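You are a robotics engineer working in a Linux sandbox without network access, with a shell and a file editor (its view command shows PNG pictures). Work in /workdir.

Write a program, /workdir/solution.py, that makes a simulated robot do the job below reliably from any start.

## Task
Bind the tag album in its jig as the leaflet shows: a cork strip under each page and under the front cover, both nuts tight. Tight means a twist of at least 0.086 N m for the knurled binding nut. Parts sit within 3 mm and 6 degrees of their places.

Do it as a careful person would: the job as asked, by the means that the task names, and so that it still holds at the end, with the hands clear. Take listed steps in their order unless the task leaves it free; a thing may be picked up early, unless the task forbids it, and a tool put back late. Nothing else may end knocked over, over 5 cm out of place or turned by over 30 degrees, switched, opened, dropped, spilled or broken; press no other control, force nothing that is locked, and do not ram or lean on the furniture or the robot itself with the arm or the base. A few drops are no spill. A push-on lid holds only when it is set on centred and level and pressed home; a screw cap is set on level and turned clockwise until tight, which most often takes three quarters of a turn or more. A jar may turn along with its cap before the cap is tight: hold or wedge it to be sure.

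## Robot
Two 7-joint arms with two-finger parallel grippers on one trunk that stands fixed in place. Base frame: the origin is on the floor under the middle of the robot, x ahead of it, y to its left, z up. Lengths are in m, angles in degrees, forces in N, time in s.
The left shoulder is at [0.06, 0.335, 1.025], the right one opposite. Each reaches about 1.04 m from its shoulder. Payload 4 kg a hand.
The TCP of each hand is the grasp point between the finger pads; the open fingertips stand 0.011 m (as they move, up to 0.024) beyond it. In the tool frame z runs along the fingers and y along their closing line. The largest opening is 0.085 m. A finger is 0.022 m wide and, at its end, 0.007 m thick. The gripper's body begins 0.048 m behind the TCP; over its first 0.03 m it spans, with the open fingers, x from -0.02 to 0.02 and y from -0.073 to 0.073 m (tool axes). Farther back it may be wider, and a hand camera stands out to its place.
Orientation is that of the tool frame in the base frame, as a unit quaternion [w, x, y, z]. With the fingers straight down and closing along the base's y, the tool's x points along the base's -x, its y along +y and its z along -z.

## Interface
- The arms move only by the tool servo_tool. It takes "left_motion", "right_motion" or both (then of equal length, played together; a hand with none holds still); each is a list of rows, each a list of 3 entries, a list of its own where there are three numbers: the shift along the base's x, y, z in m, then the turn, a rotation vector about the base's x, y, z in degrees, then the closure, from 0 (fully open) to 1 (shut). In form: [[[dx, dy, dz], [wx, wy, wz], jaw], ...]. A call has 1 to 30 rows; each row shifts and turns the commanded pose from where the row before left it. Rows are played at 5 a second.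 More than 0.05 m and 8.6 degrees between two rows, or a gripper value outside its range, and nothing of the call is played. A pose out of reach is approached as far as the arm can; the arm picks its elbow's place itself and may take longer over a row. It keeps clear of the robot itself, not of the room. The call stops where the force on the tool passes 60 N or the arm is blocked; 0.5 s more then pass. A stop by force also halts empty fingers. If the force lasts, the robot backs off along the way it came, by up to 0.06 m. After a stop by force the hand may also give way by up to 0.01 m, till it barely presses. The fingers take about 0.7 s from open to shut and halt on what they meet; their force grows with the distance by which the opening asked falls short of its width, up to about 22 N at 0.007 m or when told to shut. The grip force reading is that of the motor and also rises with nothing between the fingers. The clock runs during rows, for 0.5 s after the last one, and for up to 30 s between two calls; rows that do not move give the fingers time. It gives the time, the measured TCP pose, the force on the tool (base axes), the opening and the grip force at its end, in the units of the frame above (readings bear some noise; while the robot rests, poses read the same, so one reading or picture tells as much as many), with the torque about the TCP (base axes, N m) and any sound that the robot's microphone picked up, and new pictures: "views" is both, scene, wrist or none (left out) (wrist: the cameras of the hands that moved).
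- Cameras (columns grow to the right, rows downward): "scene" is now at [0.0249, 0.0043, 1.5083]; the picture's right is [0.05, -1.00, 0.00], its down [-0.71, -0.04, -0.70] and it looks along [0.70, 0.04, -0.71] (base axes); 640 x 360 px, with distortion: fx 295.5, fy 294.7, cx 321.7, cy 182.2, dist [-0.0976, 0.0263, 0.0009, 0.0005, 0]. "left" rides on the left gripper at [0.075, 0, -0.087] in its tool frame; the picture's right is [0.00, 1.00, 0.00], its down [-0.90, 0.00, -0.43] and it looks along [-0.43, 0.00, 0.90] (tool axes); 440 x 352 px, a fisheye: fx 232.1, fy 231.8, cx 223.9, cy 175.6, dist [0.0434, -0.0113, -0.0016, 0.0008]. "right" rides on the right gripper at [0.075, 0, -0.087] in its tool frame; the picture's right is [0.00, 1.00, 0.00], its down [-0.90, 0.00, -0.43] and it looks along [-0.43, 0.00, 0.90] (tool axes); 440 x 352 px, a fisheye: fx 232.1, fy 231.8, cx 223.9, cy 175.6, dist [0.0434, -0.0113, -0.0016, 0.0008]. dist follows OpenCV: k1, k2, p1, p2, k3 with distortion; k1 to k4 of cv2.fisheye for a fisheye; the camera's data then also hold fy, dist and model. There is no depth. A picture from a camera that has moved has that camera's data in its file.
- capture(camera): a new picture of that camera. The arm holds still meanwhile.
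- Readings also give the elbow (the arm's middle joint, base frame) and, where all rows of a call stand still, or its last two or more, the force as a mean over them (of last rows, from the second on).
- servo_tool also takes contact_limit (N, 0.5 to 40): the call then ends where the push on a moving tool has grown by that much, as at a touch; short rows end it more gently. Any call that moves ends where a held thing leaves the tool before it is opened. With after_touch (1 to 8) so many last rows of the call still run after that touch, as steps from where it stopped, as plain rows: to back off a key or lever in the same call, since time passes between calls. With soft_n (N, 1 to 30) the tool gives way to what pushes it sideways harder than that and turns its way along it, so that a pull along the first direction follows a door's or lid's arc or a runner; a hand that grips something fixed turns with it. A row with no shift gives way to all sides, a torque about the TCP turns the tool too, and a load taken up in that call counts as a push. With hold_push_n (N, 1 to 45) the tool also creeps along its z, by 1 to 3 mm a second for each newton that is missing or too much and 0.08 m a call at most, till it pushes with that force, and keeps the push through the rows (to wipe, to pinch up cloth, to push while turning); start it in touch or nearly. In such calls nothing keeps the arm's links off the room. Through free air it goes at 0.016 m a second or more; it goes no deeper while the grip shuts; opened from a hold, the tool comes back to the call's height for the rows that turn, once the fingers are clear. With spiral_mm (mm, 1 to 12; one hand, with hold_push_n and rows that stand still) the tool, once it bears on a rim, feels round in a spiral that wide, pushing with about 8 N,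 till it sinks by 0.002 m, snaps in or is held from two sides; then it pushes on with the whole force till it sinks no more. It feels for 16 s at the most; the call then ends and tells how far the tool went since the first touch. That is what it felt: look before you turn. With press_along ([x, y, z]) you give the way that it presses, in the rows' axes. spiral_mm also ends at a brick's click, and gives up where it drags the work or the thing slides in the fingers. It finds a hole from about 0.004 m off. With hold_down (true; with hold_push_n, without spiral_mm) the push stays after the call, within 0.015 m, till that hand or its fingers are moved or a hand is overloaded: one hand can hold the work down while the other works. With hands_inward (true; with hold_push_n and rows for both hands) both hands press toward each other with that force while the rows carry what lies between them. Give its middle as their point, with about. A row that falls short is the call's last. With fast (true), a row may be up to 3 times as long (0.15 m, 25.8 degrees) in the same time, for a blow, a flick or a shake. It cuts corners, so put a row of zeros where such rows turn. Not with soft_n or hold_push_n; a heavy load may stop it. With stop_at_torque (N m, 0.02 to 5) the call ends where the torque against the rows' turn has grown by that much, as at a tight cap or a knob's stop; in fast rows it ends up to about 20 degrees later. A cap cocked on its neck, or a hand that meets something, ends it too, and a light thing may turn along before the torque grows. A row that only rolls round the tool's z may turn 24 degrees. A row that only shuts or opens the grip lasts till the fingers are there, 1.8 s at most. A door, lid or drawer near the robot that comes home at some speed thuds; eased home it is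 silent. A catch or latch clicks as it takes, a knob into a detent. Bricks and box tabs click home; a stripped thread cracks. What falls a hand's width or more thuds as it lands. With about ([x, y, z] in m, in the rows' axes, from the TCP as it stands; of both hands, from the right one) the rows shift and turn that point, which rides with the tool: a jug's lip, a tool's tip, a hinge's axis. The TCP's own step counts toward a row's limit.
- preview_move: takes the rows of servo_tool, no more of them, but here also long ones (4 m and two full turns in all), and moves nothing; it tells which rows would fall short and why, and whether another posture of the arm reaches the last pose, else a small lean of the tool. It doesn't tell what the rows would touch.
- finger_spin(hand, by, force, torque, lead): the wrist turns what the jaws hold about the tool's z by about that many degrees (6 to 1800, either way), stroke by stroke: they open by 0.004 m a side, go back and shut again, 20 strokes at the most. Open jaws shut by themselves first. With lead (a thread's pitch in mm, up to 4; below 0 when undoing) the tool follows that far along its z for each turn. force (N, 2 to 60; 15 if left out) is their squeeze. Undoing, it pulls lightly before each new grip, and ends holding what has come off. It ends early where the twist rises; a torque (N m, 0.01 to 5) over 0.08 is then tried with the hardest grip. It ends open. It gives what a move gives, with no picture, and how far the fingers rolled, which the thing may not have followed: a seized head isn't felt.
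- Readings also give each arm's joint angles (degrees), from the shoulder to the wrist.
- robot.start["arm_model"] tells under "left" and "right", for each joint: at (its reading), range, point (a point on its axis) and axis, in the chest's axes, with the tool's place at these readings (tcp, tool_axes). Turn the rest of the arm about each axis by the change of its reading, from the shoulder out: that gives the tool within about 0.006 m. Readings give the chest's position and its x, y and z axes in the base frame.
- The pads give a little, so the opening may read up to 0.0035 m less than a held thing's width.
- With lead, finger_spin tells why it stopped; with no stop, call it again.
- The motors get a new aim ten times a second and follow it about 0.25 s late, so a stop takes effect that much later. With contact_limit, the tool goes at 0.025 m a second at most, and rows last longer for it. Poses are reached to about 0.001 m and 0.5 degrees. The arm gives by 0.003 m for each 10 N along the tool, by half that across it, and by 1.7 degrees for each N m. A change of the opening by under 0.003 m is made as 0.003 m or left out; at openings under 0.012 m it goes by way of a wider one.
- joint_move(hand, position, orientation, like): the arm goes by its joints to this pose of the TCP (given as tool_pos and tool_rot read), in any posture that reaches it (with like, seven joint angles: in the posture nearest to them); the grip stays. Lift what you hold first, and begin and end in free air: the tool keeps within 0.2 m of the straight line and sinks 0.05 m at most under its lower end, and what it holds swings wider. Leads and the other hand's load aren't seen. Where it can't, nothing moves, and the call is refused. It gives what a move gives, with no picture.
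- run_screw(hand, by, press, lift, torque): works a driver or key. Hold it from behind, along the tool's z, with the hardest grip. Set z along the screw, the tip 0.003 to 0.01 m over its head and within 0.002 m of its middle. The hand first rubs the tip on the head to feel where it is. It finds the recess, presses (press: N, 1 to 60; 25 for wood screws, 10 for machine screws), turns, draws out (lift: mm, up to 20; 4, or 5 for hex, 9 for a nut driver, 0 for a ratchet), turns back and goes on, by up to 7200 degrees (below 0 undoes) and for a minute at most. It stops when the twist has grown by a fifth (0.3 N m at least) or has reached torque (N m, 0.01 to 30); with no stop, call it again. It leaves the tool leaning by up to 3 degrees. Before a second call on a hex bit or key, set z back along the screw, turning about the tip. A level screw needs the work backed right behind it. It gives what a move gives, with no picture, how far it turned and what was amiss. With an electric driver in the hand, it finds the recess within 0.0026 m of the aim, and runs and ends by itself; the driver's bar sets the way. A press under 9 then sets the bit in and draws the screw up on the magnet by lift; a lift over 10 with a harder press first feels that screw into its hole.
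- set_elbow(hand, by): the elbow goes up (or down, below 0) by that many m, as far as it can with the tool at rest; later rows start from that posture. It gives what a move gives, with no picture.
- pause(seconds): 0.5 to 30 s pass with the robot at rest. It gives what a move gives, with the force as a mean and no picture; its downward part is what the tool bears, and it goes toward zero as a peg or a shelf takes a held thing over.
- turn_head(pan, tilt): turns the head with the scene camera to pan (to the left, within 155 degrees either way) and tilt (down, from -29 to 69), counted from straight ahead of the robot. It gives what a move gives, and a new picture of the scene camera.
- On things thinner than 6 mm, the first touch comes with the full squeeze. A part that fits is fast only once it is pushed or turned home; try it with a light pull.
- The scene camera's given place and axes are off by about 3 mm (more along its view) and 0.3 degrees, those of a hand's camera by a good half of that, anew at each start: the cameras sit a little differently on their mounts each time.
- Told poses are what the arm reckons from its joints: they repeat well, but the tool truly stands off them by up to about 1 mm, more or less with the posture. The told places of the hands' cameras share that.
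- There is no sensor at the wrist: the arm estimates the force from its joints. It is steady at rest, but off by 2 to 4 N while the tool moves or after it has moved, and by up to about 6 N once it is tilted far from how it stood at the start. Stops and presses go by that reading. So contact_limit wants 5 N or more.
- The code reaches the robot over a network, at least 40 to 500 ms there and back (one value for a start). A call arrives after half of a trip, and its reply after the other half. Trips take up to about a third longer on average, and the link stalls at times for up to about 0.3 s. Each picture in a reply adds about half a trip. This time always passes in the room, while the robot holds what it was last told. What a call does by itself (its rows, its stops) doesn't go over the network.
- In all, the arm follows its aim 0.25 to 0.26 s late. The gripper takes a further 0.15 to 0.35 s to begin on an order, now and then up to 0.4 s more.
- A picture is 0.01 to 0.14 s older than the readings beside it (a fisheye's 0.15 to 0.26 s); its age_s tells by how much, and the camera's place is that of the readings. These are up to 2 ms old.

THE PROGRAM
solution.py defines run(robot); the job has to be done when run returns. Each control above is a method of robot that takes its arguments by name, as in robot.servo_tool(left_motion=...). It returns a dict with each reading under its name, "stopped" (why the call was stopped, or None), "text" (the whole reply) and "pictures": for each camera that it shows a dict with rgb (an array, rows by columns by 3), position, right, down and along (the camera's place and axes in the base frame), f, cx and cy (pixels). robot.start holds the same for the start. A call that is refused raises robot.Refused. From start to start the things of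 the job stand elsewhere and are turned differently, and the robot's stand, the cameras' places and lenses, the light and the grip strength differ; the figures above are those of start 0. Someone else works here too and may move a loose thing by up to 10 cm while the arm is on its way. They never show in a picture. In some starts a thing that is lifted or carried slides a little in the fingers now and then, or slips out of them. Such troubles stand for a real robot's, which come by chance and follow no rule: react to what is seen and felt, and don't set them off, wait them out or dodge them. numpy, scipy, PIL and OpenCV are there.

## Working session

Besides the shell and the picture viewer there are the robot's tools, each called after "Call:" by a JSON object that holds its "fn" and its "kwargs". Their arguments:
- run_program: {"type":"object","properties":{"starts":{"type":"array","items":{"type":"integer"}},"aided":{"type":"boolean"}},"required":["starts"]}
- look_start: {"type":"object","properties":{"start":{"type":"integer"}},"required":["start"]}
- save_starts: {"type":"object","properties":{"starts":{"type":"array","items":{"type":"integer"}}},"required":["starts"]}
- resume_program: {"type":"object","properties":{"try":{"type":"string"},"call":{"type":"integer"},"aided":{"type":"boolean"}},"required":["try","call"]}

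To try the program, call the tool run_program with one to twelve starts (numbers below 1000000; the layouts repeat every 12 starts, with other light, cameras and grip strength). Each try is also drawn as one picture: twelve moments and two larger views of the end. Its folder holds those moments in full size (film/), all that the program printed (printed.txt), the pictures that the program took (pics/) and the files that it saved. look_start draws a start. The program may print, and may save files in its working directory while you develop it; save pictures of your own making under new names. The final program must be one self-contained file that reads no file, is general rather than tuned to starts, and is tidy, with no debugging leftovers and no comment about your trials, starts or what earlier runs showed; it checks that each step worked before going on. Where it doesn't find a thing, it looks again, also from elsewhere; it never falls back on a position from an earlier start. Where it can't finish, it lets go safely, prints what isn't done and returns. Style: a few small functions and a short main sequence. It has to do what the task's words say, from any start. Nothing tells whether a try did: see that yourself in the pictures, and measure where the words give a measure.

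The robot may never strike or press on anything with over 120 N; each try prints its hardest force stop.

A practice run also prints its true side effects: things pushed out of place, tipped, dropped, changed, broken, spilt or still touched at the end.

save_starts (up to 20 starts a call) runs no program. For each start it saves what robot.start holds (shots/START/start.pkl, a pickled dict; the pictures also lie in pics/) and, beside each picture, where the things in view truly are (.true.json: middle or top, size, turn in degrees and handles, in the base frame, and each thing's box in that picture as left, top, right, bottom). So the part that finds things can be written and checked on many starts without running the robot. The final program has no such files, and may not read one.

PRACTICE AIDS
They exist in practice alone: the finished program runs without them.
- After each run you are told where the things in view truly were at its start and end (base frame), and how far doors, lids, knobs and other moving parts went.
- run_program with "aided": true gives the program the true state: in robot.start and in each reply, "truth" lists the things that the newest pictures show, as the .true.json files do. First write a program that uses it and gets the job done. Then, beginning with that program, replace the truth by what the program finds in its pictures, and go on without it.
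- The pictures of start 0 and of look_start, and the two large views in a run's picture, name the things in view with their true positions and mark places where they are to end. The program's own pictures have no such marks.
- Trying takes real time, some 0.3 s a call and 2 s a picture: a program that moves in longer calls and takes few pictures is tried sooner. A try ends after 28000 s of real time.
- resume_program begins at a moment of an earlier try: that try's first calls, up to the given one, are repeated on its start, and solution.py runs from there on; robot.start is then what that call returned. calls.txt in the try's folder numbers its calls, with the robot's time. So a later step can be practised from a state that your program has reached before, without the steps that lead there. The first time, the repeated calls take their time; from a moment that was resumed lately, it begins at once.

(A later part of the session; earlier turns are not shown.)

```bash
cd /workdir && cat src/d_job.py
```

```text
# ---------------------------------------------------------------- loose parts

GRIP_HEIGHT = {STRIP: 0.5, NUT: 3, UPTURNED: 1, LYING: 4.2}     # mm from the underside up to the fingertips
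PAGE_GRIP_HEIGHT = -2            # on a flat support the fingertips have to press, or they ride over the edges
ROLL_FROM, ROLL_TO = -20, 62     # the leans of the hand that roll a nut by nearly a quarter turn


def opening(shape):
    return shape.width + 0.008


def finger_ends(tool, shape):
    """Points that cover the ends of the fingers, with a margin, as they stand open for this shape."""
    ys = shape.width / 2 + np.array([0.005, 0.009, 0.013])
    return place(tool, list(product(np.linspace(-0.013, 0.013, 5), [*ys, *-ys], [fingertip(shape.width)])))


def grip_pose(part, yaw, lean, slide):
    """The tool pose that takes a part by its sides."""
    height = GRIP_HEIGHT.get(part.shape, PAGE_GRIP_HEIGHT) * MM
    middle = part.frame @ pose(z=height + 0.011 * abs(np.sin(np.radians(lean))), yaw=yaw)
    tool = backed(hand(middle @ pose(x=slide), lean), fingertip(part.shape.width))
    return backed(tool, max(0, min(0, height) - finger_ends(tool, part.shape)[:, 2].min()))


def strain(bench, arm, tool):
    """How ill a tool pose suits an arm: out of its reach, its wrist far round, its camera at the leaflet."""
    at_leaflet = max(0, place(tool, CAMERA)[0] - bench.home[0, 3] - 0.07)
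    return 1000 * (not arm.reaches(tool)) + abs(arm.roll(tool) - 180) / 300 + 30 * at_leaflet


def choose_grip(bench, arm, part, rolling=False):
    """The turn, lean and slide for taking a part, or None: upright if it is in reach, with room for the fingers."""
    def cost(grip):
        tool = grip_pose(part, *grip)
        askew = abs(grip[1]) + 20 * abs(grip[2]) / part.shape.length
        crowding = bench.obstructed(part, finger_ends(tool, part.shape)) * (400 if rolling else 8)
        return strain(bench, arm, raised(tool, OVER_GROUND)) + askew + crowding

    yaws = range(0, 360, 15 if part.shape in (NUT, UPTURNED) else 360 if rolling else 90 if part.kind is NUT else 180)
    leans = [ROLL_FROM] if rolling else range(-36, 37, 3)
    slides = [0] if rolling else (0, -0.006, 0.006) if part.kind is NUT else np.arange(-4, 5) * 0.01
    best = min(product(yaws, leans, slides), key=cost)
    return best if cost(best) < 1000 else None


def settled(bench, view, part):
    """The part's pose if it lies flat on the top, its rest or the pile, with the height made exact; else None."""
    z = min((0, REST_HEIGHT, bench.pile_top), key=lambda height: abs(height - part.frame[2, 3]))
    flat = tilt(part.frame) < 1.7 and abs(z - part.frame[2, 3]) < (3 if part.shape is STRIP else 1.5) * MM
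    return view.at_height(part.frame, z) if flat else None


def look_again(bench, view, part):
    """Bring a loose part's entry up to date from close by; tells whether it lay as was thought."""
    was, kind, seen = part.frame, part.kind, None
    for any_slant in (False, True):
        found = locate(view, kind, was[:2, 3], (0.02, 0.02), was[2, 3], any_slant)
        seen = min(found, key=lambda other: apart(other.frame, was), default=seen)
        if seen and settled(bench, view, seen) is not None:
            seen.frame = settled(bench, view, seen)
            break
    if seen is None:
        bench.loose.remove(part)
        if bench.lacks(kind):
            raise Trouble(f'the {kind.name} is not where it was')
        return False
    same, period = seen.shape is part.shape, seen.shape.period
    part.shape, part.view = seen.shape, view
    part.frame = seen.frame @ pose(yaw=period * round((heading(was) - heading(seen.frame)) / period))
    turned = np.linalg.norm(rotation_vector(part.frame @ np.linalg.inv(was)))
    return same and apart(part.frame, was) < 0.008 and turned < 10


def inspect(bench, arm, part, grip):
    """Look closely at a loose part; tells whether the grip that was chosen for it still fits."""
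    tool, unseen = grip_pose(part, *grip), part.view is None
    yaws = heading(part.frame) + np.array([-90, 90]) if part.shape is LYING else [heading(tool)]
    lookouts = [arm.leaned(hand(pose(*part.frame[:2, 3], max(HOVER, tool[2, 3] + 0.03), yaw))) for yaw in yaws]
    bench.use(arm).move(min(lookouts, key=lambda lookout: strain(bench, arm, lookout)), gap=0.07)
    if not look_again(bench, arm.look(), part):
        return False
    return not (unseen and bench.obstructed(part, finger_ends(grip_pose(part, *grip), part.shape)))


def draw_clear(bench, arm, part):
    """Press the fingertips on a part that they could not get round, and draw it away from what lies beside it."""
    normals = part.shape.edges[part.shape.rim, 3:] @ level(part.frame, 0)[:3, :3].T
    beside = part.rim() + 0.008 * normals
    away = -normals[part.view.cluttered(beside) | bench.over_jig(beside)].sum(0)
    if np.linalg.norm(away) < 3 or bench.on_jig(part.frame):
        return
    away /= np.linalg.norm(away)
    x, y, z = part.frame[:3, 3] + away * (part.shape.width - STRIP.width) / 2
    release(arm)
    arm.move(arm.leaned(hand(pose(x, y, z + part.shape.height + fingertip(0) + 0.015, heading(arm.aim)))), gap=0)
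    if arm.feel(raised(arm.aim, -0.025)):
        arm.follow(arm.path_to(pose(*away * 0.016) @ arm.aim, 0.003), hold_push_n=6)
        arm.aim = arm.tool


def take(bench, arm, part, grip):
    """Grip and lift a loose part, if a close look bears out the grip; tells whether it did."""
    if not inspect(bench, arm, part, grip):
        return False
    shape, tool = part.shape, grip_pose(part, *grip)
    arm.move(arm.within_reach(raised(tool, max(0.03, HOVER - tool[2, 3]))), gap=opening(shape))
    above = pose(*part.frame[:3, 2] * 0.018) @ tool
    met = arm.feel(above, step=0.005, force=8) or arm.feel(tool, step=0.004, force=8)
    if not met or arm.tool[2, 3] < tool[2, 3] + 5 * MM:
        arm.grip(shape.width - 0.003)
        arm.grip(shape.narrowest - 0.008)
    if not shape.narrowest - 3.5 * MM < arm.gap < shape.width + 3.5 * MM:
        draw_clear(bench, arm, part)
        raise Trouble(f'the fingers did not get round the {shape.name}')
    arm.load, part.view = (part, np.linalg.inv(tool) @ raised(part.frame, tool[2, 3] - arm.tool[2, 3])), None
    arm.move(raised(tool, OVER_GROUND), step=0.01)
    return True


def carry(bench, arm, goal):
    """Bring the held part over a goal of the tool, slowly and no higher than what lies on its way calls for."""
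    part, held = arm.load
    room, radius = room_in(bench.ground(but=part)), part.kind.length / 2

    def needed_height(frame):
        if bench.on_jig(frame, radius + 0.02):
            return OVER_JIG
        return OVER_GROUND if room_at(room, frame[:3, 3]) > radius + 0.012 else OVER_RESTS

    way = [arm.aim, *arm.path_to(goal, 0.012)]
    lows = np.array([part.rim(tool @ held)[:, 2].min() for tool in way])
    needs = np.array([needed_height(tool @ held) for tool in way])
    needs[0] = max(needs[0], lows[0])
    ramps = 0.02 * np.abs(np.subtract.outer(range(len(way)), range(len(way))))
    rises = (needs - ramps).max(1) - lows
    way = [arm.within_reach(raised(tool, rise)) for tool, rise in zip(way, rises)]
    arm.move(way[0], step=0.02)
    arm.follow(way[1:])
    arm.move(way[-1])


def release(arm):
    """Open the fingers a little and draw them straight up."""
    arm.load = None
    arm.grip(arm.gap + 0.012)
    arm.lift(0.02)


def set_down(bench, arm, goal):
    carry(bench, arm, goal)
    arm.move(raised(goal, OVER_GROUND), step=0.02)
    arm.feel(raised(goal, 0.3 * MM))
    release(arm)


def shift_part(bench, part, user, near=None):
    """Move a loose part to where the arm that needs it can take it upright, or let the other arm bring it nearer."""
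    grips = {arm: choose_grip(bench, arm, part) for arm in bench.arms}
    able = [arm for arm, grip in grips.items() if grip is not None]
    if not able:
        raise Trouble(f'the {part.shape.name} is out of reach')
    arm = min(able, key=lambda arm: abs(grips[arm][1]) + 20 * (arm is not user))
    if arm is not user:
        near = bench.jig
    if arm is user and bench.berth is not None and part.kind is bench.to_come[0]:
        spot = bench.berth
    else:
        spot = bench.free_spot(arm, part.frame if near is None else near, part.kind.length / 2 + 0.02, part)
    if take(bench, arm, part, grips[arm]):
        unheld = np.linalg.inv(arm.load[1])
        turns = [spot @ pose(yaw=yaw) for yaw in range(0, 360, {NUT: 30, UPTURNED: 30, LYING: 360}.get(part.shape, 180))]
        spot = min(turns, key=lambda frame: strain(bench, arm, raised(frame @ unheld, OVER_RESTS)))
        set_down(bench, arm, spot @ unheld)
        part.frame = spot


def roll_nut(bench, nut):
    """Roll a nut on by a quarter turn, from upturned to lying or from lying to upright."""
    arm, beside_jig = bench.right, pose(bench.home[0, 3] - 0.08, bench.home[1, 3] - 0.14, 0, -120)
    grip = choose_grip(bench, arm, nut, rolling=True)
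    if grip is None or bench.on_jig(nut.frame, 0.03):
        shift_part(bench, nut, arm, beside_jig)
        return
    spot = bench.free_spot(arm, beside_jig, 0.035, nut)
    if take(bench, arm, nut, grip):
        head = place(arm.load[1] @ NUTS[nut.shape], [0, 0, 8 * MM])
        set_down(bench, arm, hand(raised(spot, 11.5 * MM), ROLL_TO) @ pose(*-head))
        nut.shape, nut.frame = LYING if nut.shape is UPTURNED else NUT, spot


def fetch(bench, arm, shape):
    """Take a loose part of this shape upright and by its middle: one that has strayed onto the jig, else the nearest."""
    for _ in range(12):
        parts = [part for part in bench.loose if part.kind is shape]
        if not parts:
            break
        part = min(parts, key=lambda part: np.linalg.norm(part.frame[:3, 3] - arm.shoulder)
                   + apart(part.frame, bench.jig) - bench.on_jig(part.frame))
        if part.shape is not shape:
            roll_nut(bench, part)
            continue
        grip = choose_grip(bench, arm, part)
        if grip is None or grip[2] or abs(grip[1]) > (0 if shape is NUT else 6):
            shift_part(bench, part, arm)
        elif take(bench, arm, part, grip):
            if bench.berth is None and shape is not NUT:
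                bench.berth = level(part.frame, part.frame[2, 3])
            return part
    raise Trouble(f'no {shape.name} could be taken')


# ---------------------------------------------------------------- the jig

SEATED = (3, 3, 3, 0.2, 0.2, 3)


def inward(arm, frame, lean=0.0):
    """The tool pose over a place on the jig with the camera turned toward the jig's other end."""
    return hand(frame @ pose(yaw=90 + 90 * arm.side), lean)


def see_pile(arm, tool):
    """Look down from a tool pose, at the height for a close look."""
    arm.move(arm.leaned(raised(tool, VIEW - tool[2, 3])), gap=0.085)
    return arm.look()


def on_posts(bench, view, shape, z):
    """The pose of a page or strip if it lies on the posts at about this height, else None."""
    seat = bench.seat(shape, z)
    guesses = [seat, *sightings(view, shape, seat[:2, 3], (0.015, 0.015), z)]
    frame = best_fit(view, shape, [guess for near in guesses for guess in around(near)], SEATED)
    if frame is None or tilt(frame) > 2:
        return None
    return frame @ pose(yaw=180 * round((heading(seat) - heading(frame)) / 180) if shape is STRIP else 0)


def follow_jig(bench, view):
    """Take the place of the posts from the parts that lie uppermost on them."""
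    page = on_posts(bench, view, *bench.top_page)
    if page is None:
        raise Trouble('the jig is not where it was')
    bench.jig = level(page, 0)
    strip = on_posts(bench, view, *bench.pile[-1]) if bench.pile[-1][0] is STRIP else None
    if strip is not None:
        bench.jig = mix(bench.jig, level(strip @ np.linalg.inv(bench.seat(STRIP, 0, np.eye(4))), 0), 0.5)


def jig_grip(jig):
    """The tool pose that takes the jig by the sides of its right end, slanting in from the right."""
    return backed(hand(jig @ pose(x=0.06, z=0.011), lean=37), fingertip(JIG_WIDTH))


def slide_jig(bench, goal):
    """Slide the jig over the top to a pose."""
    arm = bench.right
    for _ in range(4):
        follow_jig(bench, see_pile(bench.use(arm), inward(arm, bench.jig)))
        if apart(bench.jig, goal) < 5 * MM and abs(wrap(heading(bench.jig) - heading(goal))) < 3:
            return
        grip = jig_grip(bench.jig)
        arm.move(arm.within_reach(raised(backed(grip, 0.06), 0.04)), gap=0.085)
        arm.move(backed(grip, 0.035), step=0.02)
        if arm.feel(grip, step=0.005, force=8) and apart(arm.tool, grip) > 3 * MM:
            raise Trouble('the fingers met something beside the jig')
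        arm.grip(0)
        if abs(arm.gap - JIG_WIDTH) > 4 * MM:
            raise Trouble('the fingers missed the jig')
        arm.move(jig_grip(goal), step=0.008)
        arm.grip(0.085)
        arm.move(backed(arm.aim, 0.06), step=0.02)
        bench.jig = goal
    raise Trouble('the jig did not come to its place')


def clear_track(bench):
    """Move the loose parts out of the jig's way."""
    for _ in range(12):
        parts = bench.in_the_way()
        if not parts:
            return
        leftmost = max((part for part in bench.loose if part.kind is parts[0].kind), key=lambda part: part.frame[1, 3])
        on_right = parts[0].kind is STRIP or parts[0] is not leftmost
        shift_part(bench, parts[0], bench.arms[on_right])
    raise Trouble('the way for the jig does not come clear')


def draw_jig_near(bench):
    """Draw the jig to where both hands can stand upright over its posts."""
    if bench.spot is None:
        bench.choose_spot()
    clear_track(bench)
    slide_jig(bench, bench.spot)


def put_jig_back(bench):
    slide_jig(bench, bench.home)


def feel_top(bench, arm):
    """Feel how high the work top stands for this arm."""
    spot = bench.free_spot(arm, pose(*bench.jig[:2, 3] + [-0.06, 0.11 * arm.side], 0, 180), 0.028)
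    bench.use(arm).move(arm.within_reach(hand(raised(spot, 0.09))), gap=0)
    arm.correct_top(arm.touch(spot))


def tune_camera(bench, arm):
    """Find where the camera truly sits on the hand, from the back cover as seen from two sides."""
    covers, tools = [], []
    bench.use(arm)
    for yaw in (0, 180) if arm is bench.left else (180, 0):
        view = see_pile(arm, inward(arm, bench.jig @ pose(yaw=yaw)))
        covers.append(on_posts(bench, view, BACK, JIG_HEIGHT))
        tools.append(view.tool)
        if covers[-1] is None:
            raise Trouble('the back cover is not where it was')
    system = np.vstack([np.c_[tool[:3, :3], -np.eye(3)[:, :2]] for tool in tools])
    misses = np.concatenate([[0, 0, JIG_HEIGHT] - cover[:3, 3] for cover in covers])
    solution = np.linalg.lstsq(system, misses, rcond=None)[0]
    arm.camera_offset = arm.camera_offset + solution[:3]
    bench.jig = pose(*solution[3:], 0, heading(mix(*covers, 0.5)))


# ---------------------------------------------------------------- pages and strips

HELD = (3, 1, 3, 1, 3, 0.3)
HANGING = (3, 3, 5, 3, 3, 3)


def see_held(arm):
    """Measure anew how the held part sits in the fingers; gives its pose."""
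    part, held = arm.load
    view = arm.look()
    frame = best_fit(view, part.shape, around(view.tool @ held), HELD)
    if frame is None:
        guesses = [view.tool @ held @ pose(x * MM, 0, z * MM) @ turn(y=pitch)
                   for x in range(-12, 13, 4) for z in (0, -4, 4) for pitch in (0, -6, 6)]
        frame = best_fit(view, part.shape, guesses, HELD)
    if frame is None:
        raise Trouble(f'the {part.shape.name} is not seen in the fingers')
    arm.load = part, np.linalg.inv(view.tool) @ frame
    return frame


def thread_on(bench, arm, shape):
    """Lead the held part down the posts, past their tips and their shoulders, and let go."""
    seat = bench.seat(shape, bench.pile_top)
    holes = place(np.linalg.inv(seat), [bench.post(index, bench.pile_top)[:3, 3] for index in (0, 1)])
    if shape is STRIP and arm.roll(seat @ np.linalg.inv(arm.load[1])) > 180:
        seat = seat @ pose(yaw=180)

    def tool_at(z):
        return level(seat, z) @ np.linalg.inv(arm.load[1])

    def height():
        return place(see_held(arm), holes)[:, 2].max()

    carry(bench, arm, tool_at(POST_TIP))
    see_held(arm)
    arm.move(tool_at(POST_TIP + 3 * MM), step=0.01)
    if arm.work_down(tool_at, height, POST_TIP - 3.5 * MM, POST_TIP - 2 * MM) > POST_TIP - 2 * MM:
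        raise Trouble(f'the {shape.name} does not go onto the posts')
    floor = max(POST_SHOULDER - 3.5 * MM, bench.pile_top - 0.7 * MM)
    z = arm.work_down(tool_at, height, floor, floor + 1.6 * MM, rubs=(1.5, 2.2))
    if bench.pile_top + MM < z < floor + 1.6 * MM:
        arm.feel(tool_at(bench.pile_top))
    release(arm)


def press_down(bench, arm, shape):
    """Work the part on the posts down with the shut fingertips, and feel that it lies flat on the pile."""
    def fingers_at(z):
        return hand(bench.seat(STRIP, z + shape.height + fingertip(0)))

    def height():
        return arm.tool[2, 3] - fingertip(0) - shape.height

    arm.move(fingers_at(POST_TIP + 5 * MM), gap=0)
    z = arm.work_down(fingers_at, height, bench.pile_top - 3 * MM, bench.pile_top + 0.3 * MM)
    arm.lift(0.02)
    if abs(z + 0.5 * MM - bench.pile_top) > 2.2 * MM:
        raise Trouble(f'the {shape.name} does not lie flat on the pile')


def threaded(bench, view, shape):
    """Whether the next layer is on both posts, at whatever height."""
    seat = bench.seat(shape, 0)
    for z in (bench.pile_top, POST_SHOULDER):
        frame = best_fit(view, shape, around(raised(seat, z)), HANGING)
        if frame is not None and bench.pile_top - 4.5 * MM < frame[2, 3] < POST_TIP - 3 * MM:
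            if apart(frame, seat) < 5 * MM and abs(wrap(heading(frame) - heading(seat))) < 4:
                return True
    return False


def add_layer(bench, shape):
    """Put the next page or strip on the posts, and feel and see that it lies down flat."""
    arm = bench.right if shape is STRIP else bench.left

    def look():
        return see_pile(bench.use(arm), hand(bench.seat(shape, 0)))

    view = look()
    if not threaded(bench, view, shape):
        if bench.lacks(shape):
            raise Trouble(f'a {shape.name} is missing')
        if not bench.in_the_way():
            follow_jig(bench, view)
        if bench.in_the_way() or apart(bench.jig, bench.spot) > 0.01 or abs(wrap(heading(bench.jig) - JIG_YAW)) > 8:
            draw_jig_near(bench)
            follow_jig(bench, look())
        part = fetch(bench, arm, shape)
        thread_on(bench, arm, shape)
        bench.loose.remove(part)
    press_down(bench, arm, shape)
    if not threaded(bench, look(), shape):
        raise Trouble(f'the {shape.name} is not seen on the posts')
    bench.loose = [part for part in bench.loose if part.kind is not shape or not bench.on_jig(part.frame)]
    bench.pile.append((shape, bench.pile_top))
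    bench.berth = None


# ---------------------------------------------------------------- nuts

TORQUE = 0.16            # N m, well over the 0.086 that count as tight
PITCH = 0.8              # mm


def nut_offset(view, nut):
    """How much farther from the camera the held nut sits than this pose, by the rim that the fingers leave clear."""
    normals = np.array([pose(yaw=yaw)[:3, 0] for yaw in range(140, 221, 10)]) @ view.tool[:3, :3].T
    radius, _, height = NUT_DRUMS[0]
    top = raised(nut, height * MM)[:3, 3]
    rim = top + normals * radius * MM
    edges, _ = nearest_edges(view, rim, normals, 5 * MM)
    offset = np.median(((edges - rim) * normals).sum(1))
    if abs(offset) > 2.5 * MM or view.tinted(NUT, top + normals * NUT.width / 4) < 0.1:
        raise Trouble('the nut has shifted in the fingers')
    return offset


def start_nut(bench, arm, index):
    """Set a nut level on the tip of a post, and keep hold of it."""
    nut = fetch(bench, arm, NUT)
    held, offset = arm.load[1], 0.0

    def tool_at(z):
        return inward(arm, bench.post(index, z + held[2, 3])) @ pose(x=offset)

    carry(bench, arm, tool_at(POST_TIP))
    view = arm.look()
    follow_jig(bench, view)
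    offset = nut_offset(view, view.tool @ held)
    arm.move(tool_at(POST_TIP + 4 * MM), step=0.01)
    goal = POST_TIP - 1.5 * MM
    if arm.work_down(tool_at, lambda: arm.tool[2, 3] - held[2, 3], POST_TIP - 7 * MM, goal) > goal:
        raise Trouble('the nut does not go onto the post')
    arm.load = None
    bench.loose.remove(nut)


def spin(arm, by):
    """Turn the nut between the fingers; tells whether it came tight."""
    stopped = arm.call('finger_spin', hand=arm.name, by=by, force=15, torque=TORQUE, lead=PITCH)
    arm.aim, arm.jaw = arm.tool, jaw_for(arm.gap)
    if stopped and 'torque' not in stopped:
        raise Trouble(f'the nut did not turn: {stopped}')
    return bool(stopped)


def nut_on_post(bench, arm, tool):
    """Close the fingers round a post; tells whether they found a nut there."""
    if any(part.kind is NUT and apart(part.frame, tool) < 0.04 for part in bench.loose):
        return False
    arm.move(raised(tool, 0.02), gap=opening(NUT))
    arm.feel(tool, step=0.004, force=8)
    arm.grip(NUT.width - 0.008)
    return arm.gap > NUT.width - 3.5 * MM


def fasten(bench, index):
    """Screw a nut down its post until it is tight, and feel that it sits on the cover."""
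    arm = bench.use(bench.arms[index])
    follow_jig(bench, see_pile(arm, inward(arm, bench.post(index, 0))))
    height = bench.pile_top + 4 * MM + fingertip(NUT.width)
    if not nut_on_post(bench, arm, inward(arm, bench.post(index, height))):
        start_nut(bench, arm, index)
    for _ in range(5):
        if spin(arm, 800) and spin(arm, 180):
            break
        arm.move(hand(level(arm.tool, height)))
    else:
        raise Trouble('the nut does not come tight')
    release(arm)
    if abs(arm.touch(level(arm.aim, bench.pile_top + NUT.height)) - bench.pile_top - NUT.height) > 2 * MM:
        raise Trouble('the nut does not sit on the cover')
    bench.fastened.add(index)


# ---------------------------------------------------------------- the job

def let_go(bench):
    """Set down what a hand still carries, and lift the hands off the work."""
    for arm in bench.arms:
        if arm.load is not None:
            part, held = arm.load
            if not bench.on_jig(arm.tool @ held) or (arm.tool @ held)[2, 3] > POST_TIP - 2 * MM:
                with suppress(Trouble):
                    set_down(bench, arm, part.frame @ np.linalg.inv(held))
        if arm.load is not None or arm.aim[2, 3] < VIEW - 5 * MM:
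            with suppress(Trouble):
                release(arm)
                arm.rise()


def attempt(bench, step, *arguments, tries=10):
    """Do a step, and tell whether it worked. After trouble, clear the hands, look afresh and begin it again."""
    for count in range(tries):
        try:
            if count and bench.jig is not None:
                bench.survey(shift=0.04 * ((count - 1) % 2))
            step(bench, *arguments)
            return True
        except Trouble as trouble:
            print(f'Trouble: {trouble}.')
            let_go(bench)
    return False


def look_around(bench):
    for arm in bench.arms[::-1]:
        arm.unfold()
    bench.find_jig()
    bench.survey()


def run(robot):
    bench = Bench(robot)
    steps = [('finding the parts', look_around)]
    for arm in bench.arms[::-1]:
        steps += [(f'feeling the top with the {arm.name} hand', feel_top, arm),
                  (f'tuning the {arm.name} camera', tune_camera, arm)]
    steps += [('drawing the jig near', draw_jig_near)]
    steps += [(f'tuning the {arm.name} camera', tune_camera, arm) for arm in bench.arms]
    steps += [(f'adding a {shape.name}', add_layer, shape) for shape in LAYERS[1:]]
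    steps += [(f'tightening the {bench.arms[index].name} nut', fasten, index) for index in (0, 1, 0)]
    while steps and attempt(bench, *steps[0][1:]):
        steps.pop(0)
    undone = [step[0] for step in steps]
    if bench.spot is not None and not attempt(bench, put_jig_back):
        undone.append('putting the jig back')
    for arm in bench.arms:
        with suppress(Trouble):
            arm.stand_aside()
    print('Not done: ' + '; '.join(undone) + '.' if undone else 'The album is bound and both nuts are tight.')
```

```bash
cd /workdir && cat dev/build.sh dev/sab.sh dev/su.sh dev/tr.sh dev/hooks.py; ls runs | tail -20
```

```text
#!/bin/bash
# build.sh [STOP_AT] [RESUME_RUN CALL]
cd /workdir
if [ "$1" = final ]; then cat src/[a-z]_*.py > solution.py; exit; fi
cat src/[a-z]_*.py > solution.py
echo "STOP_AT='$1'" >> solution.py
if [ -n "$2" ]; then echo "RESUME=('$2',$3)" >> solution.py; else echo "RESUME=None" >> solution.py; fi
cat dev/wrap.py >> solution.py
python3 -c "import solution"
#!/bin/bash
# sab.sh off | sab.sh P_NUT P_STRIP P_PAGE MAX FROM TIP SEED
cd /workdir
if [ "$1" = off ]; then rm -f dev/sabotage.py; exit; fi
(echo "SAB_P=dict(nut=$1, strip=$2, page=$3); SAB_MAX=$4; SAB_FROM=$5; SAB_TIP=$6; SAB_SEED=$7"; cat dev/sabotage_src.py) > dev/sabotage.py
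#!/bin/bash
# su.sh RUN... : troubles per run, one line
for r in "$@"; do echo -n "$r: "; grep "TROUBLE\|SABOTAGE\|draw_clear\|STEP.*False\|Error" /workdir/runs/$r/trace.txt | grep -v "TROUBLE sabotage" | sed 's/ [0-9]*s TROUBLE/ T:/; s/SABOTAGE \(.*\) u\([0-9.]*\) at.*/S(\1 \2)/; s/ [0-9]*s draw_clear.*/ DRAW/; s/; the commanded.*//; s/cork strip/st/; s/ page//; s/ cover//' | cut -c1-70 | tr '\n' ' '; echo; done
#!/bin/bash
# tr.sh RUN FROM TO : the main lines of a trace
awk -v a=$2 -v b=$3 '{n=$1; gsub(/#/,"",n); if (n+0>=a && n+0<=b) print}' /workdir/runs/$1/trace.txt | grep -v "feel .* False\|let_go\|on_posts\|take True\|tune_camera\|${4:-xxxx}" | sed 's/; the commanded pose.*//; s/ y0.00 t0.00//; s/fro\[[^]]*\] gre\[[^]]*\] pin\[[^]]*\] cor\[[^]]*\] cor\[[^]]*\] cor\[[^]]*\]/../' | cut -c1-170
def P_(p): return p.shape.name[:3] + '[%d %d %d y%d t%d]' % (*(p.frame[:3, 3] / MM), heading(p.frame), tilt(p.frame))
_hook(Bench, 'survey', lambda r, b, **k: 'jig ' + F_(b.jig) + ' ' + ' '.join(P_(p) for p in b.loose))
_hook(Bench, 'choose_spot', lambda r, b: F_(b.spot))
_hook(Arm, 'touch', lambda r, a, s: '%s %.2f at %s' % (a.name, r / MM, F_(s)))
_hook(Arm, 'feel', lambda r, a, g, **k: '%s %s off %s F %s' % (a.name, r, F_(a.tool, g), a.reading[a.name + '_ft_force']))
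_hook(Arm, 'work_down', lambda r, a, t, h, f, g, *x, **k: 'z %.2f floor %.1f goal %.1f' % (r / MM, f / MM, g / MM))
_hook(_G, 'tune_camera', lambda r, b, a: '%s top %.4f offset %s jig %s %s' % (a.name, a.top, np.round(a.camera_offset / MM, 2), F_(b.jig), _true(BACK, b.jig)))
_hook(_G, 'look_again', lambda r, b, v, p: '%s %s %s %s %s' % (r, p.shape.name, F_(p.frame), _true(p.kind, p.frame), np.round(v.debug[:3], 3) if hasattr(v, 'debug') else 'q%.2f' % _share[0]))
_hook(_G, 'take', lambda r, b, a, p, g: '%s %s %s gap %.4f' % (r, a.name, np.round(g, 2), a.gap))
_hook(_G, 'on_posts', lambda r, b, v, s, z: '%s q%.2f %s %s' % (s.name, _share[0], F_(r), _true(s, r)))
_hook(_G, 'threaded', lambda r, b, v, s: '%s %s q%.2f' % (r, s.name, _share[0]))
_hook(_G, 'see_held', lambda r, a: 'q%.2f %s hand %s %s' % (_share[0], F_(r), F_(a.load[1] @ np.diag([-1., 1, -1, 1]) @ pose(yaw=180 * (a.load[1][1, 1] < 0)), np.eye(4)), _true(a.load[0].kind, r)))
_hook(Arm, 'rub', lambda r, a, t, rad: '%.1f off %s F %s' % (rad / MM, F_(a.tool, t), a.reading[a.name + '_ft_force']))
_hook(_G, 'press_down', lambda r, b, a, s: '')
_hook(_G, 'let_go', lambda r, b: '')
_hook(_G, 'set_down', lambda r, b, a, s: F_(s))
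_hook(_G, 'roll_nut', lambda r, b, n: P_(n))
_hook(_G, 'nut_on_post', lambda r, b, a, t: '%s gap %.4f' % (r, a.gap))
_hook(_G, 'start_nut', lambda r, b, a, i: 'q%.2f tool %s post %s' % (_share[0], F_(a.tool), F_(b.post(i, 0))))
_hook(_G, 'spin', lambda r, a, by: '%s %s tool %s' % (by, r, F_(a.tool)))
_hook(_G, 'attempt', lambda r, b, s, *a, **k: 'STEP %s %s %s' % (s.__name__, [getattr(x, 'name', x) for x in a], r))
_T0 = Trouble.__init__
def _T1(s, *a): _T0(s, *a); T_('#%d %.0fs TROUBLE' % (len(_rec.log) - 1, _rec.clock), *a)
Trouble.__init__ = _T1
_hook(_G, 'nut_offset', lambda r, v, n: '%.2f' % (r / MM))
if os.path.exists('/workdir/dev/sabotage.py'): exec(open('/workdir/dev/sabotage.py').read())
_hook(_G, 'slide_jig', lambda r, b, g: 'jig %s goal %s' % (F_(b.jig), F_(g)))
_hook(_G, 'draw_clear', lambda r, b, a, p: 'tool %s F %s' % (F_(a.tool), a.reading[a.name + '_ft_force']))
_hook(_G, 'inspect', lambda r, b, a, p, g: '%s %s %s blocked %d' % (r, a.name, np.round(g, 3), b.obstructed(p, finger_ends(grip_pose(p, *g), p.shape))))
014_start16
014_start18
014_start19
014_start20
014_start21
014_start22
014_start23
015_start2
015_start23
015_start4
016_start2
016_start20
016_start23
016_start4
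017_start23
018_start1
018_start3
018_start5
018_start7
019_start1
```

```bash
cd /workdir && cat dev/sabotage.py && dev/build.sh ""
```

```text
SAB_P=dict(nut=0.8, strip=0.8, page=0.9); SAB_MAX=2; SAB_FROM=0.03; SAB_TIP=(40,70); SAB_SEED=1
# practice only: let go of carried parts at random moments, to exercise the recovery
_srng = None; _sab = dict(n=0, armed=False); _follow0 = Arm.follow
def _follow1(arm, path, **k):
    global _srng
    names = [sys._getframe(i).f_code.co_name for i in range(1, 6)]
    if names[0] != 'carry' or 'let_go' in names: return _follow0(arm, path, **k)
    if _srng is None: _srng = np.random.default_rng(int(abs(sum(_rec.start['left_tool_pos']) + 7 * _rec.start['right_tool_pos'][0]) * 1e4) + SAB_SEED)
    part, held = arm.load
    p = SAB_P['nut' if part.kind is NUT else 'strip' if part.kind is STRIP else 'page']
    if _sab['n'] >= SAB_MAX + (part.shape is GREEN) or _srng.random() > p: return _follow0(arm, path, **k)
    _sab['n'] += 1
    u = _srng.uniform(SAB_FROM, 0.12 if part.shape is GREEN and _sab['n'] == 1 else 1.0); n = max(1, int(round(u * len(path))))
    if part.kind is NUT and SAB_TIP and _srng.random() < 0.5:
        _follow0(arm, path[:n]); g = arm.aim
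        arm.move(arm.within_reach(hand(level(g, max(g[2, 3], .045)), _srng.uniform(*SAB_TIP))))
    else:
        _follow0(arm, path[:n])
    T_('#%d SABOTAGE %s u%.2f at %s' % (len(_rec.log) - 1, part.shape.name, u, F_(arm.tool @ held)))
    arm.load = None; arm.grip(arm.gap + 0.006); arm.call('pause', seconds=1)
    raise Trouble('sabotage')
Arm.follow = _follow1
_attempt0 = attempt
def attempt(bench, step, *a):
    _sab['n'] = 0
    return _attempt0(bench, step, *a, tries=12)
```

Call:
{"fn": "run_program", "kwargs": {"starts": [1,3,5,7], "aided": true}}

```text
start 1: the program ran to its end; ended at 2871 s after 1431 calls; force stops 0; side effects: none; picture: runs/020_start1/film.png
truly, at the start (base frame, m): cork strip middle [0.669, -0.138, 0.812], turned 26.0 degrees; green page middle [0.656, 0.379, 0.814], turned -180.0 degrees; cork strip middle [0.689, -0.178, 0.812], turned 26.0 degrees; pink page middle [0.657, 0.209, 0.814], turned -180.0 degrees; cork strip middle [0.708, -0.219, 0.812], turned 26.0 degrees; brown front cover middle [0.657, 0.294, 0.811], turned -180.0 degrees; knurled binding nut middle [0.639, 0.026, 0.806], turned 30.0 degrees; knurled binding nut middle [0.65, 0.084, 0.806], turned -114.0 degrees; strip rest middle [0.689, -0.178, 0.805], turned -64.0 degrees
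truly, at the end (base frame, m): cork strip middle [0.743, -0.002, 0.823], turned 89.0 degrees; green page middle [0.723, 0.008, 0.829], turned -91.0 degrees; cork strip middle [0.743, -0.002, 0.831], turned 89.0 degrees; pink page middle [0.723, 0.008, 0.837], turned -91.0 degrees; cork strip middle [0.743, -0.001, 0.839], turned 89.0 degrees; brown front cover middle [0.723, 0.008, 0.843], turned -90.0 degrees; knurled binding nut middle [0.74, 0.017, 0.854], turned 64.0 degrees; knurled binding nut middle [0.743, 0.038, 0.851], turned 97.0 degrees; page rest middle [0.657, 0.295, 0.805], turned -90.0 degrees; strip rest middle [0.689, -0.178, 0.805], turned -64.0 degrees; blue back cover middle [0.723, 0.008, 0.835], turned -90.0 degrees; binding jig middle [0.723, 0.008, 0.811], turned -91.0 degrees; sheet of pink paper middle [0.47, -0.63, 0.76], its own corners [[0.366, -0.555, 0.76], [0.374, -0.715, 0.76], [0.574, -0.705, 0.76], [0.566, -0.545, 0.76]], 100% lying open; album leaflet middle [0.879, 0.053, 0.94], turned -86.0 degrees; middle left small parts cabinet drawer middle [0.825, -0.605, 0.897], slid to 0.0 (shut 0.0, open 0.125); top left small parts cabinet drawer middle [0.825, -0.605, 0.994], slid to 0.0 (shut 0.0, open 0.125)
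truly, parts that move: middle left small parts cabinet drawer slides from 0 (shut) to 125 (open) mm: 0 at the start, 0 to 0 on the way, 0 at the end; top left small parts cabinet drawer slides from 0 (shut) to 125 (open) mm: 0 at the start, 0 to 0 on the way, 0 at the end; bottom left small parts cabinet drawer slides from 0 (shut) to 125 (open) mm: 0 at the start, 0 to 0 on the way, 0 at the end; right low cupboard door turns from 0 (shut) to 108 (open) degrees: 0 at the start, 0 to 0 on the way, 0 at the end; left low cupboard door turns from 0 (shut) to 108 (open) degrees: 0 at the start, 0 to 0 on the way, 0 at the end
Trouble: sabotage.
Trouble: the nut slipped out of the fingers.
Trouble: sabotage.
Trouble: the fingers did not get round the nut.
Trouble: sabotage.
Trouble: sabotage.
Trouble: sabotage.
Trouble: the green page slipped out of the fingers.
Trouble: sabotage.
Trouble: the fingers did not get round the cork strip.
Trouble: sabotage.
Trouble: sabotage.
Trouble: sabotage.
Trouble: sabotage.
Trouble: sabotage.
Trouble: sabotage.
Trouble: sabotage.
Trouble: the front cover slipped out of the fingers.
Trouble: sabotage.
Trouble: sabotage.
Trouble: sabotage.
Trouble: sabotage.
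Trouble: no nut could be taken.
Trouble: no nut could be taken.
Trouble: no nut could be taken.
Trouble: no nut could be taken.
Trouble: no nut could be taken.
Trouble: no nut could be taken.
Trouble: no nut could be taken.
Trouble: no nut could be taken.
Trouble: no nut could be taken.
Trouble: no nut could be taken.
Not done: tightening the right nut; tightening the left nut.

start 3: the program ran to its end; ended at 4810 s after 2841 calls; force stops 0; side effects: album nut1 on the floor; picture: runs/020_start3/film.png
truly, at the start (base frame, m): cork strip middle [0.723, -0.129, 0.812], turned 8.0 degrees; green page middle [0.75, 0.336, 0.814], turned 169.0 degrees; cork strip middle [0.729, -0.174, 0.812], turned 8.0 degrees; pink page middle [0.717, 0.169, 0.814], turned 169.0 degrees; cork strip middle [0.735, -0.218, 0.812], turned 8.0 degrees; brown front cover middle [0.734, 0.253, 0.811], turned 169.0 degrees; knurled binding nut middle [0.7, 0.037, 0.806], turned -109.0 degrees; knurled binding nut middle [0.664, -0.037, 0.806], turned -74.0 degrees
truly, at the end (base frame, m): cork strip middle [0.796, 0.002, 0.823], turned 90.0 degrees; green page middle [0.776, 0.012, 0.829], turned -89.0 degrees; pink page middle [0.776, 0.012, 0.837], turned -90.0 degrees; brown front cover middle [0.776, 0.013, 0.843], turned -90.0 degrees; knurled binding nut middle [0.796, 0.042, 0.851], turned -158.0 degrees; page rest middle [0.736, 0.254, 0.805], turned -100.0 degrees; strip rest middle [0.738, -0.174, 0.805], turned -93.0 degrees; sheet of pink paper middle [0.52, -0.63, 0.76], its own corners [[0.416, -0.555, 0.76], [0.424, -0.715, 0.76], [0.624, -0.705, 0.76], [0.616, -0.545, 0.76]], 100% lying open; blue back cover middle [0.776, 0.012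, 0.835], turned -90.0 degrees; binding jig middle [0.776, 0.013, 0.811], turned -90.0 degrees; album leaflet middle [0.943, 0.088, 0.94], turned -90.0 degrees; middle left small parts cabinet drawer middle [0.875, -0.604, 0.897], slid to 0.0 (shut 0.0, open 0.125); top left small parts cabinet drawer middle [0.875, -0.604, 0.994], slid to 0.0 (shut 0.0, open 0.125)
truly, parts that move: middle left small parts cabinet drawer slides from 0 (shut) to 125 (open) mm: 0 at the start, 0 to 0 on the way, 0 at the end; top left small parts cabinet drawer slides from 0 (shut) to 125 (open) mm: 0 at the start, 0 to 0 on the way, 0 at the end; right low cupboard door turns from 0 (shut) to 108 (open) degrees: 0 at the start, 0 to 0 on the way, 0 at the end; left low cupboard door turns from 0 (shut) to 108 (open) degrees: 0 at the start, 0 to 0 on the way, -0 at the end; bottom left small parts cabinet drawer slides from 0 (shut) to 125 (open) mm: 0 at the start, 0 to 0 on the way, 0 at the end
Trouble: sabotage.
Trouble: sabotage.
Trouble: sabotage.
Trouble: the fingers did not get round the cork strip.
Trouble: the fingers did not get round the cork strip.
Trouble: sabotage.
Trouble: the right hand did not arrive: it fell short.
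Trouble: sabotage.
Trouble: sabotage.
Trouble: sabotage.
Trouble: sabotage.
Trouble: sabotage.
Trouble: the fingers did not get round the pink page.
Trouble: sabotage.
Trouble: sabotage.
Trouble: the fingers did not get round the cork strip.
Trouble: the fingers did not get round the cork strip.
Trouble: the fingers did not get round the cork strip.
Trouble: the fingers did not get round the cork strip.
Trouble: the fingers did not get round the cork strip.
Trouble: the fingers did not get round the cork strip.
Trouble: the fingers did not get round the cork strip.
Trouble: the fingers did not get round the cork strip.
Trouble: the fingers did not get round the cork strip.
Trouble: sabotage.
Trouble: sabotage.
Trouble: sabotage.
Trouble: sabotage.
Trouble: sabotage.
Trouble: no nut could be taken.
Trouble: no nut could be taken.
Trouble: no nut could be taken.
Trouble: no nut could be taken.
Trouble: no nut could be taken.
Trouble: no nut could be taken.
Trouble: no nut could be taken.
Trouble: no nut could be taken.
Trouble: no nut could be taken.
Trouble: no nut could be taken.
Trouble: no nut could be taken.
Trouble: no nut could be taken.
Trouble: no nut could be taken.
Trouble: no nut could be taken.
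Trouble: no nut could be taken.
Trouble: no nut could be taken.
Trouble: no nut could be taken.
Not done: tightening the right nut; tightening the left nut.

start 5: the program ran to its end; ended at 1976 s after 1250 calls; force stops 0; side effects: none; picture: runs/020_start5/film.png
truly, at the start (base frame, m): cork strip middle [0.629, -0.18, 0.812], turned 20.0 degrees; green page middle [0.616, 0.321, 0.814], turned 178.0 degrees; cork strip middle [0.644, -0.222, 0.812], turned 20.0 degrees; pink page middle [0.611, 0.151, 0.814], turned 178.0 degrees; cork strip middle [0.66, -0.265, 0.812], turned 20.0 degrees; brown front cover middle [0.614, 0.236, 0.811], turned 178.0 degrees; knurled binding nut middle [0.69, 0.091, 0.806], turned 22.0 degrees; knurled binding nut middle [0.576, -0.092, 0.806], turned -78.0 degrees; strip rest middle [0.644, -0.222, 0.805], turned -70.0 degrees; page rest middle [0.614, 0.236, 0.805], turned -92.0 degrees; blue back cover middle [0.675, -0.04, 0.835], turned -90.0 degrees; binding jig middle [0.675, -0.04, 0.811], turned -90.0 degrees
truly, at the end (base frame, m): green page middle [0.675, -0.042, 0.829], turned -90.0 degrees; cork strip middle [0.695, -0.052, 0.831], turned 90.0 degrees; pink page middle [0.675, -0.042, 0.837], turned -90.0 degrees; cork strip middle [0.676, -0.144, 0.809], turned 21.0 degrees; brown front cover middle [0.614, 0.24, 0.811], turned 178.0 degrees; knurled binding nut middle [0.69, 0.091, 0.806], turned 22.0 degrees; knurled binding nut middle [0.576, -0.092, 0.806], turned -78.0 degrees; page rest middle [0.614, 0.236, 0.805], turned -92.0 degrees; strip rest middle [0.647, -0.222, 0.805], turned -70.0 degrees; blue back cover middle [0.675, -0.042, 0.835], turned -90.0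 degrees; binding jig middle [0.675, -0.042, 0.811], turned -90.0 degrees; album leaflet middle [0.822, -0.06, 0.94], turned -88.0 degrees; middle left small parts cabinet drawer middle [0.775, -0.655, 0.897], slid to 0.0 (shut 0.0, open 0.125); top left small parts cabinet drawer middle [0.775, -0.655, 0.994], slid to 0.0 (shut 0.0, open 0.125); bottom left small parts cabinet drawer middle [0.775, -0.655, 0.8], slid to 0.0 (shut 0.0, open 0.125); sheet of pink paper middle [0.42, -0.68, 0.76], its own corners [[0.316, -0.605, 0.76], [0.324, -0.765, 0.76], [0.524, -0.755, 0.76], [0.516, -0.595, 0.76]], 100% lying open
truly, parts that move: middle left small parts cabinet drawer slides from 0 (shut) to 125 (open) mm: 0 at the start, 0 to 0 on the way, 0 at the end; top left small parts cabinet drawer slides from 0 (shut) to 125 (open) mm: 0 at the start, 0 to 0 on the way, 0 at the end; bottom left small parts cabinet drawer slides from 0 (shut) to 125 (open) mm: 0 at the start, 0 to 0 on the way, 0 at the end; right low cupboard door turns from 0 (shut) to 108 (open) degrees: 0 at the start, 0 to 0 on the way, 0 at the end; left low cupboard door turns from 0 (shut) to 108 (open) degrees: 0 at the start, 0 to 0 on the way, 0 at the end
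Trouble: sabotage.
Trouble: the cork strip slipped out of the fingers.
Trouble: sabotage.
Trouble: sabotage.
Trouble: sabotage.
Trouble: sabotage.
Trouble: the green page slipped out of the fingers.
Trouble: the green page slipped out of the fingers.
Trouble: the green page slipped out of the fingers.
Trouble: the green page slipped out of the fingers.
Trouble: sabotage.
Trouble: sabotage.
Trouble: sabotage.
Trouble: sabotage.
Trouble: the cork strip slipped out of the fingers.
Trouble: sabotage.
Trouble: sabotage.
Trouble: the fingers did not get round the cork strip.
Trouble: the fingers did not get round the cork strip.
Trouble: the fingers did not get round the cork strip.
Trouble: the fingers did not get round the cork strip.
Trouble: the fingers did not get round the cork strip.
Trouble: the fingers did not get round the cork strip.
Trouble: the fingers did not get round the cork strip.
Trouble: the fingers did not get round the cork strip.
Trouble: the fingers did not get round the cork strip.
Not done: adding a cork strip; adding a front cover; tightening the left nut; tightening the right nut; tightening the left nut.

start 7: the program ran to its end; ended at 1182 s after 684 calls; force stops 0; side effects: none; picture: runs/020_start7/film.png
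truly, at the start (base frame, m): cork strip middle [0.702, -0.204, 0.812], turned -13.0 degrees; green page middle [0.708, 0.299, 0.814], turned 172.0 degrees; cork strip middle [0.692, -0.247, 0.812], turned -13.0 degrees; pink page middle [0.684, 0.131, 0.814], turned 172.0 degrees; cork strip middle [0.683, -0.291, 0.812], turned -13.0 degrees; brown front cover middle [0.696, 0.215, 0.811], turned 172.0 degrees; knurled binding nut middle [0.628, -0.118, 0.806], turned 145.0 degrees; knurled binding nut middle [0.654, -0.052, 0.806], turned -79.0 degrees; strip rest middle [0.692, -0.247, 0.805], turned -103.0 degrees
truly, at the end (base frame, m): cork strip middle [0.741, -0.048, 0.823], turned 90.0 degrees; green page middle [0.655, 0.168, 0.819], turned -150.0 degrees; cork strip middle [0.692, -0.247, 0.812], turned -13.0 degrees; pink page middle [0.657, 0.127, 0.815], turned 170.0 degrees; cork strip middle [0.683, -0.291, 0.812], turned -13.0 degrees; brown front cover middle [0.677, 0.203, 0.811], turned 177.0 degrees; knurled binding nut middle [0.624, -0.13, 0.806], turned 152.0 degrees; knurled binding nut middle [0.596, -0.116, 0.806], turned -104.0 degrees; strip rest middle [0.692, -0.247, 0.805], turned -103.0 degrees; page rest middle [0.697, 0.215, 0.805], turned -98.0 degrees; blue back cover middle [0.721, -0.038, 0.835], turned -90.0 degrees; binding jig middle [0.721, -0.039, 0.811], turned -90.0 degrees; album leaflet middle [0.884, -0.021, 0.94], turned -91.0 degrees; sheet of pink paper middle [0.47, -0.68, 0.76], its own corners [[0.366, -0.605, 0.76], [0.374, -0.765, 0.76], [0.574, -0.755, 0.76], [0.566, -0.595, 0.76]], 100% lying open; middle left small parts cabinet drawer middle [0.825, -0.655, 0.897], slid to 0.0 (shut 0.0, open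 0.125); top left small parts cabinet drawer middle [0.825, -0.655, 0.994], slid to 0.0 (shut 0.0, open 0.125)
truly, parts that move: middle left small parts cabinet drawer slides from 0 (shut) to 125 (open) mm: 0 at the start, 0 to 0 on the way, 0 at the end; top left small parts cabinet drawer slides from 0 (shut) to 125 (open) mm: 0 at the start, 0 to 0 on the way, 0 at the end; right low cupboard door turns from 0 (shut) to 108 (open) degrees: 0 at the start, 0 to 0 on the way, 0 at the end; left low cupboard door turns from 0 (shut) to 108 (open) degrees: 0 at the start, 0 to 0 on the way, 0 at the end
Trouble: sabotage.
Trouble: sabotage.
Trouble: sabotage.
Trouble: sabotage.
Trouble: sabotage.
Trouble: the green page slipped out of the fingers.
Trouble: the fingers did not get round the green page.
Trouble: the fingers did not get round the green page.
Trouble: the fingers did not get round the green page.
Trouble: the fingers did not get round the green page.
Trouble: the fingers did not get round the green page.
Trouble: the fingers did not get round the green page.
Trouble: sabotage.
Trouble: sabotage.
Trouble: the fingers did not get round the green page.
Trouble: the fingers did not get round the green page.
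Not done: adding a green page; adding a cork strip; adding a pink page; adding a cork strip; adding a front cover; tightening the left nut; tightening the right nut; tightening the left nut.
```

```bash
cd /workdir; dev/su.sh 020_start1 020_start3 020_start5 020_start7; grep -n "no nut" runs/020_start1/trace.txt | head -2; cat dev/cap.py
```

```text
020_start1: #62 S(nut 0.93) #92 T: the nut slipped out of the fingers #120 S(nut 0.69) #147 DRAW #147 T: the fingers did not get round the nut #271 S(green 0.08) #305 S(green 0.88) #339 S(green 0.51) #374 T: the green slipped out of the fingers #476 S(st 0.44) #509 DRAW #509 T: the fingers did not get round the st #544 S(st 0.31) #616 S(pink 0.71) #648 S(pink 0.39) #741 S(st 0.14) #775 S(st 0.94) #871 S(front 0.13) #905 S(front 0.07) #937 T: the front slipped out of the fingers #1040 S(nut 0.39) #1080 S(upturned nut 0.49) #1156 S(upturned nut 0.60) #1198 S(nut 0.66) #1219 T: no nut could be taken #1241 T: no nut could be taken #1262 T: no nut could be taken #1284 T: no nut could be taken #1305 T: no nut could be taken #1327 T: no nut could be taken #1348 T: no nut could be taken #1370 T: no nut could be taken #1391 T: no nut could be taken #1413 T: no nut could be taken #1415 2841s attempt STEP fasten [1] False 
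020_start3: #63 S(nut 0.55) #95 S(nut 0.09) #182 S(st 0.73) #217 DRAW #217 T: the fingers did not get round the st #253 DRAW #253 T: the fingers did not get round the st #321 S(st 0.63) #351 T: the right hand did not arrive: it fell short #448 S(green 0.11) #482 S(green 0.18) #516 S(green 0.21) #587 S(st 1.00) #632 S(pink 0.47) #670 DRAW #670 T: the fingers did not get round the pink #706 S(pink 0.11) #805 S(st 0.43) #837 DRAW #837 T: the fingers did not get round the st #871 DRAW #871 T: the fingers did not get round the st #905 DRAW #905 T: the fingers did not get round the st #934 DRAW #934 T: the fingers did not get round the st #968 DRAW #968 T: the fingers did not get round the st #997 DRAW #997 T: the fingers did not get round the st #1031 DRAW #1031 T: the fingers did not get round the st #1065 DRAW #1065 T: the fingers did not get round the st #1103 DRAW #1103 T: the fingers did not get round the st #1135 S(st 0.65) #1210 S(front 0.08) #1244 S(front 0.50) #1367 S(nut 0.34) #1432 S(upturned nut 0.49) #1636 T: no nut could be taken #1839 T: no nut could be taken #2042 T: no nut could be taken #2245 T: no nut could be taken #2461 T: no nut could be taken #2581 T: no nut could be taken #2603 T: no nut could be taken #2625 T: no nut could be taken #2647 T: no nut could be taken #2669 T: no nut could be taken #2691 T: no nut could be taken #2713 T: no nut could be taken #2735 T: no nut could be taken #2757 T: no nut could be taken #2779 T: no nut could be taken #2801 T: no nut could be taken #2823 T: no nut could be taken #2825 4783s attempt STEP fasten [1] False 
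020_start5: #97 S(st 0.72) #127 T: the st slipped out of the fingers #159 S(st 0.63) #260 S(green 0.11) #294 S(green 0.41) #328 S(green 0.58) #364 T: the green slipped out of the fingers #420 T: the green slipped out of the fingers #477 T: the green slipped out of the fingers #520 T: the green slipped out of the fingers #564 S(st 0.22) #597 S(st 0.52) #702 S(pink 0.58) #734 S(pink 0.21) #837 T: the st slipped out of the fingers #866 S(st 0.77) #900 S(st 0.45) #936 DRAW #936 T: the fingers did not get round the st #973 DRAW #973 T: the fingers did not get round the st #1010 DRAW #1010 T: the fingers did not get round the st #1048 DRAW #1048 T: the fingers did not get round the st #1085 DRAW #1085 T: the fingers did not get round the st #1122 DRAW #1122 T: the fingers did not get round the st #1155 DRAW #1155 T: the fingers did not get round the st #1193 DRAW #1193 T: the fingers did not get round the st #1231 DRAW #1231 T: the fingers did not get round the st #1234 1952s attempt STEP add_layer ['st'] False 
020_start7: #62 S(nut 0.24) #94 S(nut 0.26) #175 S(st 0.43) #206 S(st 0.46) #298 S(green 0.08) #330 T: the green slipped out of the fingers #357 DRAW #357 T: the fingers did not get round the green #391 DRAW #391 T: the fingers did not get round the green #423 DRAW #423 T: the fingers did not get round the green #457 DRAW #457 T: the fingers did not get round the green #489 DRAW #489 T: the fingers did not get round the green #523 DRAW #523 T: the fingers did not get round the green #553 S(green 0.49) #585 S(green 0.23) #619 DRAW #619 T: the fingers did not get round the green #653 DRAW #653 T: the fingers did not get round the green #656 1135s attempt STEP add_layer ['green'] False 
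508:#1219 2486s TROUBLE no nut could be taken
514:#1241 2524s TROUBLE no nut could be taken
# cap.py RUN CALL... : sheet of the last captures at or before these calls
import sys; sys.path.insert(0,'/workdir/dev')
from lg import *
ims = []
for c in sys.argv[1:]:
    if "_" in c: log = load(c); continue
    i = max(j for j in range(int(c) + 1) if log[j][0] == 'capture')
    im = S._unpack(log[i][2])['pictures'][log[i][1]['camera']]['rgb']
    im = cv2.resize(im, None, fx=1.2, fy=1.2, interpolation=cv2.INTER_CUBIC)
    cv2.putText(im, str(i), (5, 20), 0, 0.7, (255, 0, 0), 2); ims.append(im)
while len(ims) % 3: ims.append(ims[0] * 0)
save('/tmp/cap.png', np.vstack([np.hstack(ims[i:i + 3]) for i in range(0, len(ims), 3)]))
```

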